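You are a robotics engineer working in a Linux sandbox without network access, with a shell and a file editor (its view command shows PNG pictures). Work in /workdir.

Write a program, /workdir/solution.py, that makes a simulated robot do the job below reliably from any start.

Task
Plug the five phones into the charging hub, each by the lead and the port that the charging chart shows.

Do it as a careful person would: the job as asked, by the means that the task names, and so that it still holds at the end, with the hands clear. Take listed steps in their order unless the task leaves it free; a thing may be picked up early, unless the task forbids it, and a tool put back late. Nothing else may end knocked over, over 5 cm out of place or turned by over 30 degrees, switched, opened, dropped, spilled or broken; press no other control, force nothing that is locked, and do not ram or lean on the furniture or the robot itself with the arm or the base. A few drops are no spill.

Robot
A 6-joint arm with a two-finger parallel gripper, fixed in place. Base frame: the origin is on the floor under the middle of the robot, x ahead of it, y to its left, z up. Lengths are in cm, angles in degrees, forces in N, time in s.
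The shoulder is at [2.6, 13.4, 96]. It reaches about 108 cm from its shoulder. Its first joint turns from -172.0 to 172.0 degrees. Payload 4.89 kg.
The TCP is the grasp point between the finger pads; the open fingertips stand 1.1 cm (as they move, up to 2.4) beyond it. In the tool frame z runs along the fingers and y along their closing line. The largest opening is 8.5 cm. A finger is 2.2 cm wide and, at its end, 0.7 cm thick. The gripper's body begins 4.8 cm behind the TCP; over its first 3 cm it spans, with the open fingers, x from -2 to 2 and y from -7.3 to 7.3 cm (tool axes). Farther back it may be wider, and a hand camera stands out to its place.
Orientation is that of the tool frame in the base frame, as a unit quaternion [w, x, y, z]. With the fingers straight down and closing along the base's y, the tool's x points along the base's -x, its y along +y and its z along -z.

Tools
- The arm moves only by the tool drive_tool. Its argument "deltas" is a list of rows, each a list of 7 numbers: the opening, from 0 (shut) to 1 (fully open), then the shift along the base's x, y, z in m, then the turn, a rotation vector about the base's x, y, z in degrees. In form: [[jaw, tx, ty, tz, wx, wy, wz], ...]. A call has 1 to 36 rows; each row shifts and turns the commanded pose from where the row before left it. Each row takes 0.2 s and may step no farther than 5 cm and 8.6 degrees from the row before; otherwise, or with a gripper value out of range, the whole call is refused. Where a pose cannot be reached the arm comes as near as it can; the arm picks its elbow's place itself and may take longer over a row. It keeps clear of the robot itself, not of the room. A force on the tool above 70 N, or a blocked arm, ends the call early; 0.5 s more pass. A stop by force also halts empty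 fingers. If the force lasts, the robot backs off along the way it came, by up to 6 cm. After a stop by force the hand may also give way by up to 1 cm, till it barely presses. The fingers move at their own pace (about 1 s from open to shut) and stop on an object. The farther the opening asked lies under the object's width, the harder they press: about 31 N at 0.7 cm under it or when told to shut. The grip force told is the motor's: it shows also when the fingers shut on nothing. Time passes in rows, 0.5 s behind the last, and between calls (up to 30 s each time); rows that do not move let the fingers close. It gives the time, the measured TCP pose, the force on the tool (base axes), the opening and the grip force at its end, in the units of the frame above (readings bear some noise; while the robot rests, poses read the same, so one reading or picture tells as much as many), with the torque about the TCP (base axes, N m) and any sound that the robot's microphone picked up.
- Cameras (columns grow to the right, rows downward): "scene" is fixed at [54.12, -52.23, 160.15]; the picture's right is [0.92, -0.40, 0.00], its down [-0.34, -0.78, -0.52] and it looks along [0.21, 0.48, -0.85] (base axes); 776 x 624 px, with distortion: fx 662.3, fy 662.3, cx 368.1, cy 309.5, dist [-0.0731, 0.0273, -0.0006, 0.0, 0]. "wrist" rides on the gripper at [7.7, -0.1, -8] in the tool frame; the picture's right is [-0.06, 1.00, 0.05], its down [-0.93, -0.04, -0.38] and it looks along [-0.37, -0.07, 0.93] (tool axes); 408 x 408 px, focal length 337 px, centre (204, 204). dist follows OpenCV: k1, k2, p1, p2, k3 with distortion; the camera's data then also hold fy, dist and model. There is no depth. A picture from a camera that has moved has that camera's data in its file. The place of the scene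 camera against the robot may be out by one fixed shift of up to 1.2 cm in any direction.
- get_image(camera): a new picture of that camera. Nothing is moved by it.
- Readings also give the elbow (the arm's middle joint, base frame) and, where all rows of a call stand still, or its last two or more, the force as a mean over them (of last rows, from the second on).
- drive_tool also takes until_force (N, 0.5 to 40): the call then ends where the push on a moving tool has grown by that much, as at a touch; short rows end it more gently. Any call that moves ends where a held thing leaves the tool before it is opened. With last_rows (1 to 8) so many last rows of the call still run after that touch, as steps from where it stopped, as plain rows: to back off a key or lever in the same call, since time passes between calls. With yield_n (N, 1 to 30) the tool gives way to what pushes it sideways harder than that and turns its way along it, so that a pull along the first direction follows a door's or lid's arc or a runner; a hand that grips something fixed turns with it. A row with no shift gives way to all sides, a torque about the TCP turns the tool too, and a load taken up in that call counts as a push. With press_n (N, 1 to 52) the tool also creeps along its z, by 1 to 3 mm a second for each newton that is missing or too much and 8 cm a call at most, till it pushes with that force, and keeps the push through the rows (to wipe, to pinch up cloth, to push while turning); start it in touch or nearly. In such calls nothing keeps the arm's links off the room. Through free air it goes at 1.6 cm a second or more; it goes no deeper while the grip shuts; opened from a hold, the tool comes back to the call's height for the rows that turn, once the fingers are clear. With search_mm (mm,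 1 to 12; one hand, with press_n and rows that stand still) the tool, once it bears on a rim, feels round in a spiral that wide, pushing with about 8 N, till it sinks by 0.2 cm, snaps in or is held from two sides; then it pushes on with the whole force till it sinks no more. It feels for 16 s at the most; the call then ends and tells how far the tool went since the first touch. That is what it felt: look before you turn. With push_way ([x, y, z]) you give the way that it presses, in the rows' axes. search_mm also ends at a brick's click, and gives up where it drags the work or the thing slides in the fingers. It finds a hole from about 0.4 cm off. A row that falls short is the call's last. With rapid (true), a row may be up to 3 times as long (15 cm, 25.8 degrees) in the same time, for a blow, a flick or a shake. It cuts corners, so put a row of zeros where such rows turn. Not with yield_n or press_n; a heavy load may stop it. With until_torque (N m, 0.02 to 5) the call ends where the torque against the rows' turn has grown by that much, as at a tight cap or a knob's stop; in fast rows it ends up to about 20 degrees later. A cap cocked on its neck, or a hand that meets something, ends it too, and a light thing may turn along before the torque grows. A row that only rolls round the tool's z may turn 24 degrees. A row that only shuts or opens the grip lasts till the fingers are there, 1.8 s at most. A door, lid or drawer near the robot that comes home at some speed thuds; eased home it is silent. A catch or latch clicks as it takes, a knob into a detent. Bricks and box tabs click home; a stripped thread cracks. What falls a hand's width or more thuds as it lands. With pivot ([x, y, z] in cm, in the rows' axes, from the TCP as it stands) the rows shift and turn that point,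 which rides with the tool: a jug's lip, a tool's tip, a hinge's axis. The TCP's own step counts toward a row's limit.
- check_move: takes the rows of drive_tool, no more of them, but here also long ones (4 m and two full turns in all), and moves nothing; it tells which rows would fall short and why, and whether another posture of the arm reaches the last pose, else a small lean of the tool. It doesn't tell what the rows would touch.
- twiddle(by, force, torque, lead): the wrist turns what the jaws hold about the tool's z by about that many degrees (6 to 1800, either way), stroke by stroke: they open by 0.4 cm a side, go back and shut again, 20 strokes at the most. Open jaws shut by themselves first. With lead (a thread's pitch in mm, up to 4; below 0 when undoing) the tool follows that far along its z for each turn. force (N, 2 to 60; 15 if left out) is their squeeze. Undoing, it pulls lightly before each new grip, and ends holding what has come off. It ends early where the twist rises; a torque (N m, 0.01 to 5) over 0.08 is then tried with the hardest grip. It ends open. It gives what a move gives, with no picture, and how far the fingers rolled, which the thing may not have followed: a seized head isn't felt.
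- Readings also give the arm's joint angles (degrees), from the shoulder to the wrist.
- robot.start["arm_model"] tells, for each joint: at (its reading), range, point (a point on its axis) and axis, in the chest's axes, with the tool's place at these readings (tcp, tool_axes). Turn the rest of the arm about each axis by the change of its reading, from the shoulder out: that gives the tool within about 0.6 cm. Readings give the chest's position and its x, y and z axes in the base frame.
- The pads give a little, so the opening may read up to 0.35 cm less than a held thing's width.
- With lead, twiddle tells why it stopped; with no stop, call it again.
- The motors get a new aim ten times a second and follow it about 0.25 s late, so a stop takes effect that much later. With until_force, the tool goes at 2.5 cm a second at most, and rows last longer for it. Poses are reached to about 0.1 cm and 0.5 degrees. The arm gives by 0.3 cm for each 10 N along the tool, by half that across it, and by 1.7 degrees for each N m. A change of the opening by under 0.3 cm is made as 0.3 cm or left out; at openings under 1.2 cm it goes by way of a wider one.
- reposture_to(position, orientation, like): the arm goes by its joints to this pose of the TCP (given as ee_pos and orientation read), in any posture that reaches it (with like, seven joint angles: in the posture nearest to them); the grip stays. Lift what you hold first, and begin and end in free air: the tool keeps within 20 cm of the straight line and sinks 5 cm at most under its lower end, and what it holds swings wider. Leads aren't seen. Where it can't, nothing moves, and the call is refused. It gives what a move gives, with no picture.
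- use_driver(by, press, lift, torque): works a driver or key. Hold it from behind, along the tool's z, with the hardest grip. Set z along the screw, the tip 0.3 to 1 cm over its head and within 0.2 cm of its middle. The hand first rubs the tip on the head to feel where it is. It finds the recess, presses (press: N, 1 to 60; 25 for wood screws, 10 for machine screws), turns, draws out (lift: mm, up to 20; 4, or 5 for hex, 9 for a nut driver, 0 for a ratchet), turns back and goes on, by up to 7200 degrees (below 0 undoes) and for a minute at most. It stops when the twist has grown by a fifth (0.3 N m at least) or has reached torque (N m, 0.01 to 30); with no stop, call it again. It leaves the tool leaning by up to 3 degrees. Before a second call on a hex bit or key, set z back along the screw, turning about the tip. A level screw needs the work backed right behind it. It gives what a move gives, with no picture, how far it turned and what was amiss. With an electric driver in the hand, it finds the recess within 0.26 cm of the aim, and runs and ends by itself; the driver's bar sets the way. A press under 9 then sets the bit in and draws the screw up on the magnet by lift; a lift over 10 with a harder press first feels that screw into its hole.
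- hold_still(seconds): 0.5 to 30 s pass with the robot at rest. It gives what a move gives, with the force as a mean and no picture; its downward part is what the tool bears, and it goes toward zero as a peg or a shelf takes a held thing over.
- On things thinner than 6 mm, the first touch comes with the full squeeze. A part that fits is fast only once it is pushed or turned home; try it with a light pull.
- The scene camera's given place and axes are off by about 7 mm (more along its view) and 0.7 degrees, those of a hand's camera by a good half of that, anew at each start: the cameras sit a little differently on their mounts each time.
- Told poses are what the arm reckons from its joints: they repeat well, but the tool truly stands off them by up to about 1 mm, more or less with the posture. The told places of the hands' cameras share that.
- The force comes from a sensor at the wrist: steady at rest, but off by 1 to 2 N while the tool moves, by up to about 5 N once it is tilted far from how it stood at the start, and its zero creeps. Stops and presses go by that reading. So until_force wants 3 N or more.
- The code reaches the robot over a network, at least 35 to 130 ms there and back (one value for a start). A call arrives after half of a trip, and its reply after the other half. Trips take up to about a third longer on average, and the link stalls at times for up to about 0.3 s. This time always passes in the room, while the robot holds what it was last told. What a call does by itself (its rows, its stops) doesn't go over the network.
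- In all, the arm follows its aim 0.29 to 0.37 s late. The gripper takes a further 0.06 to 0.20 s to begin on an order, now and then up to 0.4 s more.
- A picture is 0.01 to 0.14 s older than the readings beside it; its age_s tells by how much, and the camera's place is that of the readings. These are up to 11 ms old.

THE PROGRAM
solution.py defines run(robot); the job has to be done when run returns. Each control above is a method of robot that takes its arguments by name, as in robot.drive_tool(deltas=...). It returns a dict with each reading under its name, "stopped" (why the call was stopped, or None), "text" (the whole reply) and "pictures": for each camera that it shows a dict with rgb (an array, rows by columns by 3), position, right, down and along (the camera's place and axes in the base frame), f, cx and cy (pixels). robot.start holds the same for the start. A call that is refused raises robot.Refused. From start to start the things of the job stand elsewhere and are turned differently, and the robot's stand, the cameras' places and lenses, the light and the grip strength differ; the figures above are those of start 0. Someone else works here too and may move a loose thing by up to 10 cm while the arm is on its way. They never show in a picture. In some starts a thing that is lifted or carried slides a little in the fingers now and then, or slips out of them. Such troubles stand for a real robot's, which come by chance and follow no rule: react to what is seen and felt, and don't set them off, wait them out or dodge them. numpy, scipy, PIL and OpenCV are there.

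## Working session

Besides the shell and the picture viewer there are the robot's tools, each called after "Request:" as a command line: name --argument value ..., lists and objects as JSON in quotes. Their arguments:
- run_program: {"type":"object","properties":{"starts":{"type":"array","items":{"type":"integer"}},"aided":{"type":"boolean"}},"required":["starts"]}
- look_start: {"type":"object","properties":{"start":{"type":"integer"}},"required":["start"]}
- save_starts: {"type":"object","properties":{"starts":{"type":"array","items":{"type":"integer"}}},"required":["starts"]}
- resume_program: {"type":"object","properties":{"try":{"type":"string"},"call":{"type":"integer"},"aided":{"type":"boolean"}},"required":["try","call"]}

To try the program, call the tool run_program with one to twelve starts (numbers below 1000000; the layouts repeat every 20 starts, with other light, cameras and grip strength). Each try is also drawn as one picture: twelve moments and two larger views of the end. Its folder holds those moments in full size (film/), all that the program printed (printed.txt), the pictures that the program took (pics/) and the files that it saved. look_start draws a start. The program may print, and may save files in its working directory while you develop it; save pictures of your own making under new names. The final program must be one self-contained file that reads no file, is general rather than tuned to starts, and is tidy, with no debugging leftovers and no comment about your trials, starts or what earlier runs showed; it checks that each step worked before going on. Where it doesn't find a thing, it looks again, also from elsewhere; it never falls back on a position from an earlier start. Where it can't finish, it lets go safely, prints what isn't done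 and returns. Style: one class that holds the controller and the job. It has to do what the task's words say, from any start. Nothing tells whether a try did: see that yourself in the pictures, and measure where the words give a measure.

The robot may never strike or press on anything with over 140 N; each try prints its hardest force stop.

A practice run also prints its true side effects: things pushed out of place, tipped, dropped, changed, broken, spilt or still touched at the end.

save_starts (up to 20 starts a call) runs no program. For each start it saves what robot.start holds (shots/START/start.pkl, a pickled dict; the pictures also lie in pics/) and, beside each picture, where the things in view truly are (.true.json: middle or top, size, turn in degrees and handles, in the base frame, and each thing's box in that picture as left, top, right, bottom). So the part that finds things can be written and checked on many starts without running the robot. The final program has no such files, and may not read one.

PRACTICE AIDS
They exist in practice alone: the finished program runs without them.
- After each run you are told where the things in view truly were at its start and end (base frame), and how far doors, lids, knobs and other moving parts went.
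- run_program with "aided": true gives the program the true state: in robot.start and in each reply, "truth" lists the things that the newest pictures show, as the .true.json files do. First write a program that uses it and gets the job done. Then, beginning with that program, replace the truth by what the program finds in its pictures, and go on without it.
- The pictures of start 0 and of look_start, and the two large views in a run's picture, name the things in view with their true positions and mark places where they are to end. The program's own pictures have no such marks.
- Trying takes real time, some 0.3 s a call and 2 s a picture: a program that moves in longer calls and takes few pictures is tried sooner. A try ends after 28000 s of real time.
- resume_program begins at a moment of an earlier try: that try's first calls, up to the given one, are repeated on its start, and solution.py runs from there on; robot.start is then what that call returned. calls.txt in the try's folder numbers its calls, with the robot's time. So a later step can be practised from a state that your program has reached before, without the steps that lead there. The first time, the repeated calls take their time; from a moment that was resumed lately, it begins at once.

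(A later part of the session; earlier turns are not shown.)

```bash
cd /workdir && wc -l src/*.py && cat src/00_head.py src/75_handling.py src/90_run.py
```

```text
   51 src/00_head.py
  101 src/10_geometry.py
  193 src/20_station.py
  214 src/30_plugs.py
  114 src/40_clutter.py
  178 src/50_motion.py
   87 src/60_setup.py
  132 src/70_job.py
  479 src/75_handling.py
   10 src/90_run.py
 1559 total
"""Plugs five phones into a charging hub, by the leads and ports that the chart shows.

Lengths are in cm, angles in degrees, forces in N, all in the robot's base frame.
A pose of the tool is a position and a turn (yaw, pitch, roll); with no turn the
fingers point down and the hand camera looks ahead from behind them.
"""
import functools
import itertools
from types import SimpleNamespace as Record

import cv2
import numpy as np
from scipy import ndimage
from scipy.optimize import least_squares, linear_sum_assignment
from scipy.spatial.transform import Rotation

COUNT = 5
MOST_TRIES = 7              # at any one plug
UP = np.array([0.0, 0.0, 1.0])
FINGERS_DOWN = np.diag([-1.0, 1.0, -1.0])

FULL_OPENING = 8.5
FINGER_REACH = 2.4          # from the TCP to the fingertips, at small openings
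CARRY_HEIGHT = 9.9          # of the TCP over the table, with a plug
CLEAR_HEIGHT = 11.4         # and with empty fingers
FINGER_HALF_WIDTH = 1.1
FINGER_THICKNESS = 0.7
# Two edges of a finger and its links: half width, distance from the pad, height over the tip.
FINGER_EDGES = ([(1.1, 0.7, 0), (1.1, 1.4, 1), (1.35, 1.5, 3.3), (1.35, 3.2, 4.7), (1.35, 4.1, 7), (1.35, 5.3, 8.8)],
                [(1.1, 0, 0), (1.1, 0, 3.8), (1.95, 1.9, 4.1), (2, 1.5, 9)])

HOLES = {"hub": (1.3, 0.54), "phone": (0.94, 0.36)}
RIM = 0.09                  # the bright edging of a port
PORT_HEIGHT = 4.2           # of the hub's ports over its foot
SURROUNDS = {"hub": (2.6, 2.9), "phone": (4.3, 0.6)}      # casing beside and over a port

# Length, width and height of a plug's parts, by the kind of port that it fits.
BODIES = {"hub": np.array([2.55, 1.7, 0.9]), "phone": np.array([2.45, 1.25, 0.76])}
TIPS = {"hub": np.array([0.95, 1.25, 0.48]), "phone": np.array([0.7, 0.85, 0.3])}
SLEEVE = np.array([0.9, 0.6, 0.6])
CORD_WIDTH, CORD_LENGTH = 0.37, 45.0
FAINTEST_TINT = 6           # in grey levels, for a pale lead to stand out from a picture's grain
PUSHES = {"hub": 22, "phone": 13}           # the first force tried to seat a plug
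HARDEST_PUSH = 40
SIDE_PLAY = {"hub": 0.35, "phone": 0.7}     # more than a plug in a port can give way sideways
# Offsets (left, up) at which a plug's tip feels for its port.
PROBES = ((0, 0), (0, 0.12), (0, -0.12), (0, 0.24), (0.1, 0.05), (-0.1, 0.05), (0, -0.24), (0, 0.38))
# How a hanging lead is laid down: the way still to go along its course, and the held plug's height there.
DESCENT = ((51, 57), (48, 48), (36, 40), (24, 30), (12, 19), (4, 11), (0, 8))
STRIP_DEPTH = 27            # leads are laid no farther than this in front of the row
SIDE_ROOM = 12              # the hand goes no farther than this past the row's outermost ports

    # ------------------------------------------------------------ taking a plug

    def weigh_grasp(self, scene, grip, pitch, skew, slack, shallow):
        """A grasp worked out from a grip, with a cost for all that is in its way; None if it has no room."""
        middle, slant = self.unwound(bearing(grip.spot) - 10, grip.spot), np.radians(abs(skew))
        yaw = np.clip(self.unwound(grip.yaw + skew, grip.spot), middle - 168, middle + 168)
        opening = max(grip.width / np.cos(slant) + 2 * FINGER_HALF_WIDTH * np.tan(slant) + slack, 1.25)
        spot = grip.spot + 0.012 * min(scene.tilt, 0) * heading(grip.yaw)
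        tips = self.on_table(spot, FINGER_HALF_WIDTH * np.sin(np.radians(pitch)))
        if (shallow and grip.height < 0.7 or self.past_row(tips - 3 * heading(yaw)) > SIDE_ROOM
                or self.room_round(hand_points(tips, (yaw, pitch, 0), opening)) < 0.15):
            return None
        others, lying, hanging = (gap_to(points, tips, yaw, opening)
                                  for points in (scene.others, scene.lying, scene.hanging))
        top = scene.raised + grip.height
        firm = (grip.firm and not skew and not (shallow and top < 0.85)
                and -6 < pitch - scene.tilt < 37 and pitch < 20 + max(scene.tilt, 0))
        cost = (max(grip.cost, 4 * (not firm)) + 0.05 * pitch + slant + 1.5 * (0.8 - slack) + 0.5 * ramp(others, 0.6, 0)
                + 12 * ramp(others, 0.12, -0.3) + (1.5 if shallow else 4 * (lying < 0.2)) + 1.5 * (hanging < 0.3))
        return Record(tips=tips, turn=np.array([yaw, pitch, 0]), opening=opening, width=grip.width, top=top, firm=firm,
                      shallow=shallow, covered=hanging < 0.3, entry=None, cost=cost)

    def entry_for(self, scene, grasp):
        """Where the shut fingers can go down beside hanging cords to push them off the plug, and the cost."""
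        yaw, ways = grasp.turn[0], []
        stiffness = 1 + 5 * ramp(self.depth_of(scene.hanging), 8, 4)
        too_low = scene.hanging[scene.hanging[:, 2] < self.table + scene.skim - 0.2]
        for reach, angle in itertools.product((0, 0.7, 1.4, 2.1, 2.8, 3.5), range(-180, 180, 30)):
            way = heading(yaw + angle)
            if gap_to(scene.hanging, grasp.tips + reach * way, yaw, 0) > 0.45:
                track = grasp.tips + np.arange(0, reach, 0.35)[:, None, None] * way
                offsets = (scene.hanging - track) @ axes_of((yaw, 0, 0))
                pushed = 0.35 * (np.abs(offsets[..., :2]) < [FINGER_HALF_WIDTH, FINGER_THICKNESS]).all(-1).sum(0)
                cost = (0.15 + 0.3 * (abs(angle) > 100)) * reach + 0.3 * (pushed * stiffness).max(initial=0)
                ways.append((cost, reach, angle))
        for cost, reach, angle in sorted(ways)[:12]:
            entry = grasp.tips + reach * heading(yaw + angle)
            if all(self.room_round(hand_points(tips + scene.skim * UP, grasp.turn, 0)) > 0.15
                   for tips in (entry, (entry + grasp.tips) / 2)):
                return entry, cost + 1.5 * (gap_to(too_low, grasp.tips, yaw, grasp.opening) < 0)
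        return None, 7.0

    def choose_grasp(self, scene, grips):
        """The cheapest grasp within reach; those like one that has failed on this plug cost more."""
        @functools.lru_cache(None)
        def reaches_port(pitch):
            return self.reaches(scene.end.home.centre + 2 * UP, (self.yaw, pitch, 0))

        pitches, skews, slacks = (0, 5, 10, 15, 25), (0, -20, 20, -40, 40), (0.8, 0.45)
        options = itertools.product(grips, pitches, skews, slacks, (False, True))
        grasps, best = list(filter(None, (self.weigh_grasp(scene, *option) for option in options))), None
        for grasp, failed in itertools.product(grasps, scene.end.failed_grasps):
            if np.linalg.norm(grasp.tips - failed.tips) < 1.2:
                grasp.cost += 1 + 2 * (grasp.shallow == failed.shallow)
        for grasp in sorted(grasps, key=lambda grasp: grasp.cost)[:150]:
            if best and best.cost <= grasp.cost:
                break
            if grasp.covered:
                grasp.entry, extra = self.entry_for(scene, grasp)
                grasp.cost += extra
            if ((not best or grasp.cost < best.cost) and (not grasp.firm or reaches_port(grasp.turn[1] - scene.tilt))
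                    and self.reaches(grasp.tips + FINGER_REACH * UP, grasp.turn)):
                best = grasp
        return best

    def take(self, grasp, skim):
        """Brings the fingers down round a grip and shuts them; tells whether they got there."""
        to_tcp = FINGER_REACH * axes_of(grasp.turn)[:, 2]
        place, sweeping = grasp.tips + to_tcp, grasp.entry is not None
        entry = grasp.entry + to_tcp if sweeping else place
        self.travel(entry + 6 * UP, grasp.turn, 0 if sweeping else grasp.opening)
        if not (self.move(entry + (skim + 0.6) * UP, until_force=8) and self.move_exactly(self.aim)):
            return False
        if sweeping:
            if not (self.move(entry + skim * UP, stride=0.3, until_force=6)
                    and self.move(place + skim * UP, stride=0.4, until_force=5)):
                return False
            self.move(opening=grasp.opening)
        self.move(place + (CORD_WIDTH + 0.06) * UP, stride=0.25, until_force=5)
        if self.position[2] > place[2] + max(grasp.top - 0.26, 0.5):
            return False
        if not grasp.shallow:
            self.move(place - 0.4 * UP, stride=0.07, until_force=3.5)
            if abs(self.position[2] - place[2]) < 0.22 and grasp.opening < 2.6:
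                self.table += self.position[2] - place[2]
            self.move([*place[:2], self.position[2] + 0.09 * (self.position[2] < place[2] + 0.25)], grasp.turn)
        self.move(opening=0)
        self.move(rest=1)
        return True

    def holds(self, width):
        return max(width - 0.25, 0.1) < self.grip_width < width + 0.16

    def roll_in_hand(self, scene):
        """How far the plug just taken is rolled about its axis, by its width and the slant of its front edge."""
        end, (_, width, height) = scene.end, BODIES[scene.end.kind]
        if self.grip_width < width - 0.2:
            return np.sign((end.mate.port - end.port) @ self.left) * (90 if end.tries % 3 else -90)
        if self.grip_width <= width + 0.04:
            return 0
        view = self.look()
        between = self.position + self.hand @ ((scene.plug.centre - self.position) @ self.hand * [1, 0, 1])
        top, axes = self.on_table(between, scene.raised + height + 0.1), axes_of((self.turn[0], scene.tilt, 0))

        def sharpness(roll):
            across = axes @ axes_of((0, 0, roll))[:, 1]
            stripe = sample(view, lattice(top, axes[:, 0], np.arange(0.2, 2.4, 0.04), across, steps(width / 3, 0.03)))
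            return (np.diff(stripe.mean(0), axis=0) ** 2).sum()

        return max(range(-50, 51, 2), key=sharpness)

    def let_go(self):
        """Opens the fingers a little and draws them clear."""
        self.move(opening=max(self.grip_width + 0.6, 1.25))
        self.move(self.aim + 2 * axes_of(self.turn * [1, 0, 1])[:, 2], stride=1)
        self.move([*self.aim[:2], max(self.aim[2], self.table + CLEAR_HEIGHT)], self.turn * [1, 1, 0], stride=2.5)

    # ------------------------------------------------------------ laying a lead out

    def resting_course(self, end, parking=False, way=None):
        """The curve along which a lead can lie with its other plug on the clearest table.

        It starts at the end's port and bends to the right (`way` 1) or left, by default towards the other port.
        For `parking` it starts beside the row and keeps clear of where cords are laid.
        Gives points a centimetre apart, the yaws that lead along them to the start, how far it strays
        beyond the strip of table in front of the row, and a cost.
        """
        plan = self.plan
        own = cv2.dilate(plan.shares[end.lead], disc(0.6 / plan.step)) > 0.35
        taken = (cv2.blur(np.delete(plan.shares, end.lead, 0).max(0), (3, 3)) > 0.3) & ~own
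        room, courses = ndimage.distance_transform_edt(~taken) * plan.step, []
        starts, way, least_depth = [end.port], way or np.sign((end.port - end.mate.port) @ self.left), 13
        if parking:
            starts = [self.before_row(self.leftmost + side, depth) for side in (6, 9) for depth in (1, 5, 9)]
            way, least_depth = 1, STRIP_DEPTH - 2
        straights, radii, bends = range(3, 20, 2), range(8, 24, 2), range(60, 121, 10)
        for start, straight, radius, bend in itertools.product(starts, straights, radii, bends):
            yaws = self.yaw + way * np.clip(np.degrees((np.arange(DESCENT[0][0] + 1) - straight) / radius), 0, bend)
            points = self.on_table(start) - np.cumsum(heading(yaws), axis=0)
            gaps = read_plan(plan, room, points, order=0, mode="nearest")
            beyond = max(0, self.depth_of(points).max() - STRIP_DEPTH, least_depth - self.depth_of(points[-1]),
                         self.side_of(points[-1]) - self.leftmost - 8, self.rightmost - 6 - self.side_of(points[-1]))
            crowding = 3 * ramp(gaps[-9:], 5, 0).mean() + 2 * ramp(gaps[-22:], 2.5, 0).mean()
            crowding += 3 * parking * ramp(gaps[4:10], 4, 0).mean()
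            courses.append(Record(points=points, yaws=yaws, beyond=beyond, cost=crowding + 2 * beyond + 3 / radius))
        return min(courses, key=lambda course: course.cost)

    def back_out(self, scene, grasp):
        """Slides the plug just taken backwards, if a cord hangs across its nose and would be lifted with it."""
        (length, width, _), axes = BODIES[scene.end.kind], axes_of((scene.plug.turn[0], 0, 0))
        along, aside, _ = ((scene.hanging - grasp.tips) @ axes).T
        nose = (scene.plug.centre - grasp.tips) @ axes[:, 0] + length / 2 + TIPS[scene.end.kind][0]
        near = (along > -0.5) & (along < nose + 0.5) & (np.abs(aside) < width / 2 + 1)
        swept_back = grasp.entry is not None and (grasp.entry - grasp.tips) @ axes[:, 0] > 0.5
        if near.any() and aside[near].min() < width / 2 and aside[near].max() > -width / 2 and not swept_back:
            self.move(self.aim - min(nose + 1 - along[near].min(), 3.5) * axes[:, 0], stride=0.4, until_force=5)

    def draw_out(self, end, width):
        """Lifts the held lead till it hangs free of all others; brings it down again if it snags.

        The plug is tipped nose up early, so that cords lying across its own slide off.
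        """
        start, turn, forces, most_pull = self.aim, self.turn, [], 0.9 + 0.3 * end.tries
        over = self.on_table(start + np.clip(self.depth_of(start) - 6, 0, 5) * self.ahead)
        self.move(self.on_table(start, CARRY_HEIGHT), stride=1.5)
        steep = next((pitch for pitch in (68, 55, 40) if self.reaches(over + 15 * UP, (self.yaw, pitch, 0))), 25)
        self.glide([(over + 15 * UP, (self.yaw, steep, 0))])
        heights = [15, 16.5, 18, 20, 22, 24, 26, 28, 31, 35, 41, 49, DESCENT[0][1] + FINGER_REACH]
        if end.tangled:
            heights[10:] = [height for height in range(38, 90, 3) if self.reaches(over + height * UP, self.turn)]
        for height in heights:
            risen = self.move(over + height * UP, stride=1.5, rest=3)
            forces.append(self.force)
            if not (risen and self.holds(width)) or np.linalg.norm(self.force - np.median(forces, axis=0)) > most_pull:
                self.move(over + 15 * UP, stride=1.5)
                self.move(self.on_table(start, 15), turn)
                return False
        return True

    def lay_out(self, course, width):
        """Lowers the hanging lead along a course, so that its free plug comes to lie flat at the far end."""
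        stops = []
        for at in range(DESCENT[0][0], 3, -3):
            place = course.points[at] + (np.interp(at, *np.transpose(DESCENT[::-1])) + 2) * UP
            upright = stops and not any(stops[-1][1][1:])
            stops.append((place, [course.yaws[at], 0, 0] if upright else self.leaning(place, course.yaws[at])))
        self.glide(stops[:1])
< truncated lines 252-260 >
...cene.raised, np.abs(lying[2]) @ size / 2)
        held = (self.on_table(scene.plug.centre, height) - self.position) @ self.hand * [1, 0, 1]
        hand = axes_of(scene.end.home.turn) @ lying.T @ self.hand
        place, turn = scene.end.home.centre - hand @ held, turn_of(hand)
        fingers = hand_points(place - FINGER_REACH * hand[:, 2] - 0.35 * self.ahead, turn, self.grip_width + 0.3)
        wrist = place + 25 * hand[:, 2]
        return (place, turn) if self.room_round(fingers) > 0 and self.past_row(wrist) < SIDE_ROOM else None

    def press(self, place, turn, force):
        """Pushes towards a place with up to a force, and eases off again."""
        if self.move(place, turn, stride=0.2, until_force=force):
            self.move(self.position)

    def push_home(self, end, seat, turn):
        """Feels for the port with the held plug's tip and pushes it in; tells whether it went home."""
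        width, mouth = self.grip_width, seat - TIPS[end.kind][0] * self.ahead
        self.snapped = False
        for aside, rise in PROBES:
            shift = aside * self.left + rise * UP
            self.move_exactly(mouth + shift - (0.4 + end.slid) * self.ahead, turn)
            self.move(seat + shift + 0.3 * self.ahead, stride=0.1, until_force=7)
            end.slid = 0
            for push, entered in ((PUSHES[end.kind], 0.05), (HARDEST_PUSH, 0.3)):
                if not self.snapped and (self.position - mouth) @ self.ahead > entered:
                    self.press(seat + shift + (0.5 + push / 30) * self.ahead, turn, push)
            if self.snapped:
                return True
            deepest = self.position
            self.move(mouth + shift - 0.5 * self.ahead, turn, stride=0.5)
            if self.stuck(end):
                self.press(deepest + 0.3 * self.ahead, turn, 7)
                return self.push_afresh(end)
            if (deepest - seat) @ self.ahead > 0.15 or not self.holds(width):
                break
        return False

    def stuck(self, end):
        """Whether the plug just drawn back is still in the port, and so keeps the hand from moving sideways.

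        The phones lie loose, and follow a plug that sticks in them.
        """
        place, turn = self.aim, self.turn
        free = self.move(place + SIDE_PLAY[end.kind] * self.left, stride=0.12, until_force=4)
        self.move(place, turn)
        return not free

    def push_afresh(self, end):
        """Lets go of a plug that sticks part way in, and pushes it home with a new grip."""
        self.let_go()
        for force in (PUSHES[end.kind] + 4, 32, HARDEST_PUSH + 8):
            if not (self.snapped or self.press_in(end, end.home.centre - 0.35 * self.ahead, force)):
                return False
        return True

    def plug_in(self, end, seat, turn):
        """Takes the plug in the fingers to its port and seats it."""
        width = self.grip_width
        above = self.on_table(seat - (TIPS[end.kind][0] + 0.7 + end.slid) * self.ahead, CARRY_HEIGHT)
        if end.mate.seated:
            self.move(self.on_table(self.aim, CARRY_HEIGHT), stride=1.5)
        self.glide([(above - 7 * self.ahead, turn)] * end.mate.seated + [(above, turn)])
        if not self.holds(width):
            return False
        self.move([*above[:2], seat[2]], turn, until_force=8)
        return self.position[2] < seat[2] + 0.3 and self.push_home(end, seat, turn)

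    def carry_off(self, end):
        """Takes the held plug well out in front of the row, to another spot at each try."""
        if self.aim[2] > self.table + 5:
            self.move(self.aim - max(0, 5 - self.depth_of(self.aim)) * self.ahead, stride=1.5)
        self.move(self.on_table(self.aim, CARRY_HEIGHT), stride=1.5)
        spot, yaw = self.aim + (self.depth_of(self.aim) - 14) * self.ahead, self.turn[0]
        if end.mate.seated:
            course, (short, veer) = self.resting_course(end.mate), ((6, 0), (4, 40), (10, -40))[(end.tries - 1) % 3]
            spot, yaw = course.points[-short], course.yaws[-short] + 180 + veer
        self.glide([(self.on_table(spot, CARRY_HEIGHT), (self.unwound(yaw, spot), 0, 0))])

    def put_down(self):
        """Lowers what the fingers hold to the table and lets go."""
        if self.grip_width > 0.1:
            self.move(self.on_table(self.aim, FINGER_REACH + 2.5), until_force=8)
            self.move(self.on_table(self.aim, FINGER_REACH + 0.2), stride=0.25, until_force=4)
        self.let_go()

    def topple(self, roll):
        """Tips over the plug just put down, with the side of the shut fingers, so that it loses its roll."""
        way, over = np.sign(roll) * heading(self.turn[0] + 90), self.on_table(self.aim, FINGER_REACH + 1.0)
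        self.travel(over - 2.7 * way + 3 * UP, self.turn, 0)
        if self.move(over - 2.7 * way, stride=0.3, until_force=4):
            self.move(over + 0.8 * way, stride=0.2, until_force=4)
        self.let_go()

    def swing_over(self, scene, roll):
        """Lays the cord of a rolled plug to the other side of its port; tells whether there is room for that.

        A cord bent against its set twists its plug; bent the other way it lets the plug lie flat.
        """
        fixed = scene.end.mate
        course = self.resting_course(fixed, way=np.sign((scene.plug.centre - fixed.port) @ self.left))
        if course.beyond > 1:
            return False
        self.let_go()
        from_front = [changed(grip, yaw=grip.yaw + 180, firm=False) for grip in grips_on(scene.plug) if grip.firm]
        grasp = self.choose_grasp(scene, from_front)
        if not (grasp and self.take(grasp, scene.skim) and self.grip_width > 0.1):
            self.let_go()
            return True
        self.move(self.on_table(self.aim, CARRY_HEIGHT), stride=1.5)
        self.glide([(self.before_row(self.side_of(fixed.port), 30, 22), (self.yaw, 0, 0)),
                    (self.on_table(course.points[-6], CARRY_HEIGHT), (course.yaws[-6], 0, 0))])
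        self.put_down()
        self.topple(-roll)
        return True

    # ------------------------------------------------------------ checking

    def find_port_again(self, end):
        """Measures a port anew, in case its phone has slid forward or it has been shifted."""
        views = [self.look_at(end.port + side * self.left, 21, 52, lean=20) for side in (-5, 0, 5)]
        for forward in (0, 2, 4):
            for port in find_ports(views, end.kind, end.port - forward * self.ahead, self.left, 1.5, 1.0):
                end.slid = max(0, (end.port - port) @ self.ahead)
                shift = port + end.slid * self.ahead - end.port
                if np.linalg.norm(shift) > 0.25:
                    end.home.centre, end.port = end.home.centre + shift, end.port + shift
                return

    def sighted(self, end, views, spot):
        """The end's plug as the views show it near a spot in front of its port, or None."""
        def in_line(plug):
            aside = np.linalg.norm(np.cross(spot - plug.centre, self.ahead))
            return aside < 1 and abs(wrap(plug.turn[0] - self.yaw)) < 25

        views = [view for view in views if abs(self.side_of(view.position) - self.side_of(spot)) < 9]
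        guesses = [end.home] + spot_plugs(plan_of(views, spot, 7, 4), end.lead, end.kind)
        fits = [self.fitted(views, guess) for guess in guesses if in_line(guess)]
        plug = max(fits, key=lambda fit: fit.support, default=None)
        return plug if plug and plug.support > 0.35 and in_line(plug) else None

    def tipped_out(self, end):
        """The end's plug if it has come down on the table in a phone that leans on its stand, else None."""
        spot = self.on_table(end.home.centre - 11 * self.ahead, 0.9)
        plug = self.sighted(end, [self.look_for_leads(spot + side * self.left, 23) for side in (-6, 0, 6)], spot)
        return plug if plug and end.kind == "phone" and plug.centre[2] > self.table + 0.7 else None

    def press_in(self, end, centre, force):
        """Takes hold of a plug that sits in its port and pushes it home, and with it a phone that has slid out.

        Tells whether the plug was there.
        """
        _, width, height = BODIES[end.kind]
        out, _, sunk = (end.home.centre - centre) @ axes_of(end.home.turn)
        level = end.home.centre - out * self.ahead
        centre, slope = (centre, np.degrees(np.arctan2(sunk, out + 1.2))) if sunk > 2 else (level, 0)
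        pitch = next((pitch for pitch in (0, 7) if self.reaches(end.home.centre + 2 * UP, (self.yaw, pitch, 0))), 15)
        turn, sloped = (self.yaw, pitch, 0), (self.yaw, pitch + slope, 0)
        to_tcp = [-0.3, 0, FINGER_REACH - height / 2 + 0.01 * slope]
        place = centre + axes_of(sloped) @ to_tcp
        self.travel(place + 3 * axes_of(sloped)[:, 2], sloped, width + 0.7)
        if self.move(place, stride=0.3, until_force=4):
            self.move(opening=0)
        held = self.holds(width)
        if held and self.move(level + axes_of(turn) @ to_tcp, turn, stride=0.3):
            self.press(self.aim + (out + 0.75 + force / 30) * self.ahead, turn, force)
        self.let_go()
        return held

    def check_ports(self):
        """Looks at each seated plug, feels for those it can't see and mends what it can; tells if all was well."""
        seated = [end for end in self.ends if end.seated]
        stops = [side for side in np.linspace(self.rightmost - 3.5, self.leftmost + 3.5, 10)
                 if any(abs(side - self.side_of(end.port)) < 7.5 for end in seated)]
        views = [self.look_for_leads(self.before_row(side, 3), 25) for side in stops]
        for end in seated:
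            end.plug = self.sighted(end, views, end.home.centre - 2 * self.ahead) or self.tipped_out(end)
        outs = [end.plug and (end.home.centre - end.plug.centre) @ self.ahead for end in seated]
        popped, self.popped = self.popped, False
        allowed = min(0.25, max(outs, default=0)) if popped and None not in outs else 0.25
        for end, out in zip(seated, outs):
            end.checked = out is not None and out < allowed
            if not end.checked and self.press_in(end, (end.plug or end.home).centre, PUSHES[end.kind] + 4):
                end.checked = not end.plug
            elif popped and not end.plug:
                end.seated = False
                self.find_port_again(end)
        return not popped and all(end.checked for end in seated)

    # ------------------------------------------------------------ the job

    def handicap(self, end):
        """What speaks against beginning a lead by this end.

        That is failed tries, little room, laid cords across its neck, and a loose phone for the cord to tug at later.
        """
        crossed = any(read_plan(self.plan, self.plan.shares[other.lead], end.plug.cord).max() > 0.5
                      for other in self.ends if other.seated)
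        return 1.2 * end.tries + self.resting_course(end).cost + 2.5 * crossed + 2 * (end.kind == "phone")

    def choose_end(self, first):
        """The scene and grasp for the better one of a lead's loose plugs."""
        best, least = (None, None), np.inf
        for end in sorted((end for end in (first, first.mate) if end.plug and not end.seated), key=self.handicap):
            if least < self.handicap(end) + 0.5:
                break
            scene = self.inspect(end)
            grasp = scene and self.choose_grasp(scene, grips_on(scene.plug))
            if not grasp:
                end.tries += 1
            elif grasp.cost + self.handicap(end) < least:
                best, least = (scene, grasp), grasp.cost + self.handicap(end)
        return best

    def attend(self, end, in_the_way):
        """One attempt at a lead: a plug ends in its port, or the lead lies where it is easier to take."""
        scene, grasp = self.choose_end(end)
        if not grasp:
            return
        end = scene.end
        end.tries += 1
        taken, width = self.take(grasp, scene.skim), self.grip_width
        if not (taken and (self.holds(grasp.width) or 0.5 < width < 2.1)):
            end.failed_grasps.append(grasp)
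            self.let_go()
            return
        self.last_taken, end.plug, end.mate.plug = [end, end.mate], None, None
        by_body = grasp.width == BODIES[end.kind][1]
        if by_body and not end.mate.seated and abs(width - BODIES[end.mate.kind][1]) < 0.11:
            end = scene.end = end.mate
        roll = self.roll_in_hand(scene) if by_body else 0
        pluggable = grasp.firm and not in_the_way and abs(roll) < (42 if end.tries % 2 else 13)
        seat = pluggable and self.seat_for(scene, roll * (abs(roll) > 4))
        twisted = end.mate.seated and abs(roll) > 12
        if twisted and not seat and end.tries % 3 == 2 and self.swing_over(scene, roll):
            return
        self.back_out(scene, grasp)
        if end.mate.seated or self.draw_out(end, width) and self.lay_out(self.resting_course(end, in_the_way), width):
            end.tangled = end.mate.tangled = False
            if seat and self.plug_in(end, *seat):
                end.seated = True
                self.let_go()
                return
            if not in_the_way:
                self.carry_off(end)
        self.put_down()
        if twisted:
            self.topple(roll)
        if seat:
            self.find_port_again(end)

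    def work(self):
        self.learn_job()
        misses = checks = 0
        while misses < 4 and checks < 3:
            if all(end.seated for end in self.ends):
                checks += 1
                if self.check_ports():
                    return
            elif self.popped:
                self.check_ports()
            else:
                self.survey(shift=(0, 6, -6, 12)[misses])
                end, in_the_way = first_to_plug(self.ends, self.depth_of)
                misses = 0 if end else misses + 1
                if end:
                    self.attend(end, in_the_way)
        self.check_ports()

    def withdraw(self):
        """Lets go of what the fingers still hold and takes the hand well clear of the leads."""
        if self.ends:
            if self.opening == 0:
                self.put_down()
            self.travel(self.before_row(0, 22, 28), (self.yaw, 0, 0), FULL_OPENING)

    def report(self):
        if not self.ends:
            print("Not done: no phone is plugged in.")
        for end in self.ends:
            lead = f"the lead for port {end.lead + 1}"
            if not end.seated:
                print(f"Not done: {lead} is not plugged into the {end.kind}.")
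            elif not end.checked:
                print(f"Not sure: {lead} was pushed into the {end.kind}, but was not seen in place.")


def run(robot):
    job = ChargingJob(robot)
    for stage in (job.work, job.withdraw):
        try:
            stage()
        except Exception as trouble:        # whatever went wrong, the hand still has to let go
            print(f"Stopped: {trouble}")
    job.report()
```

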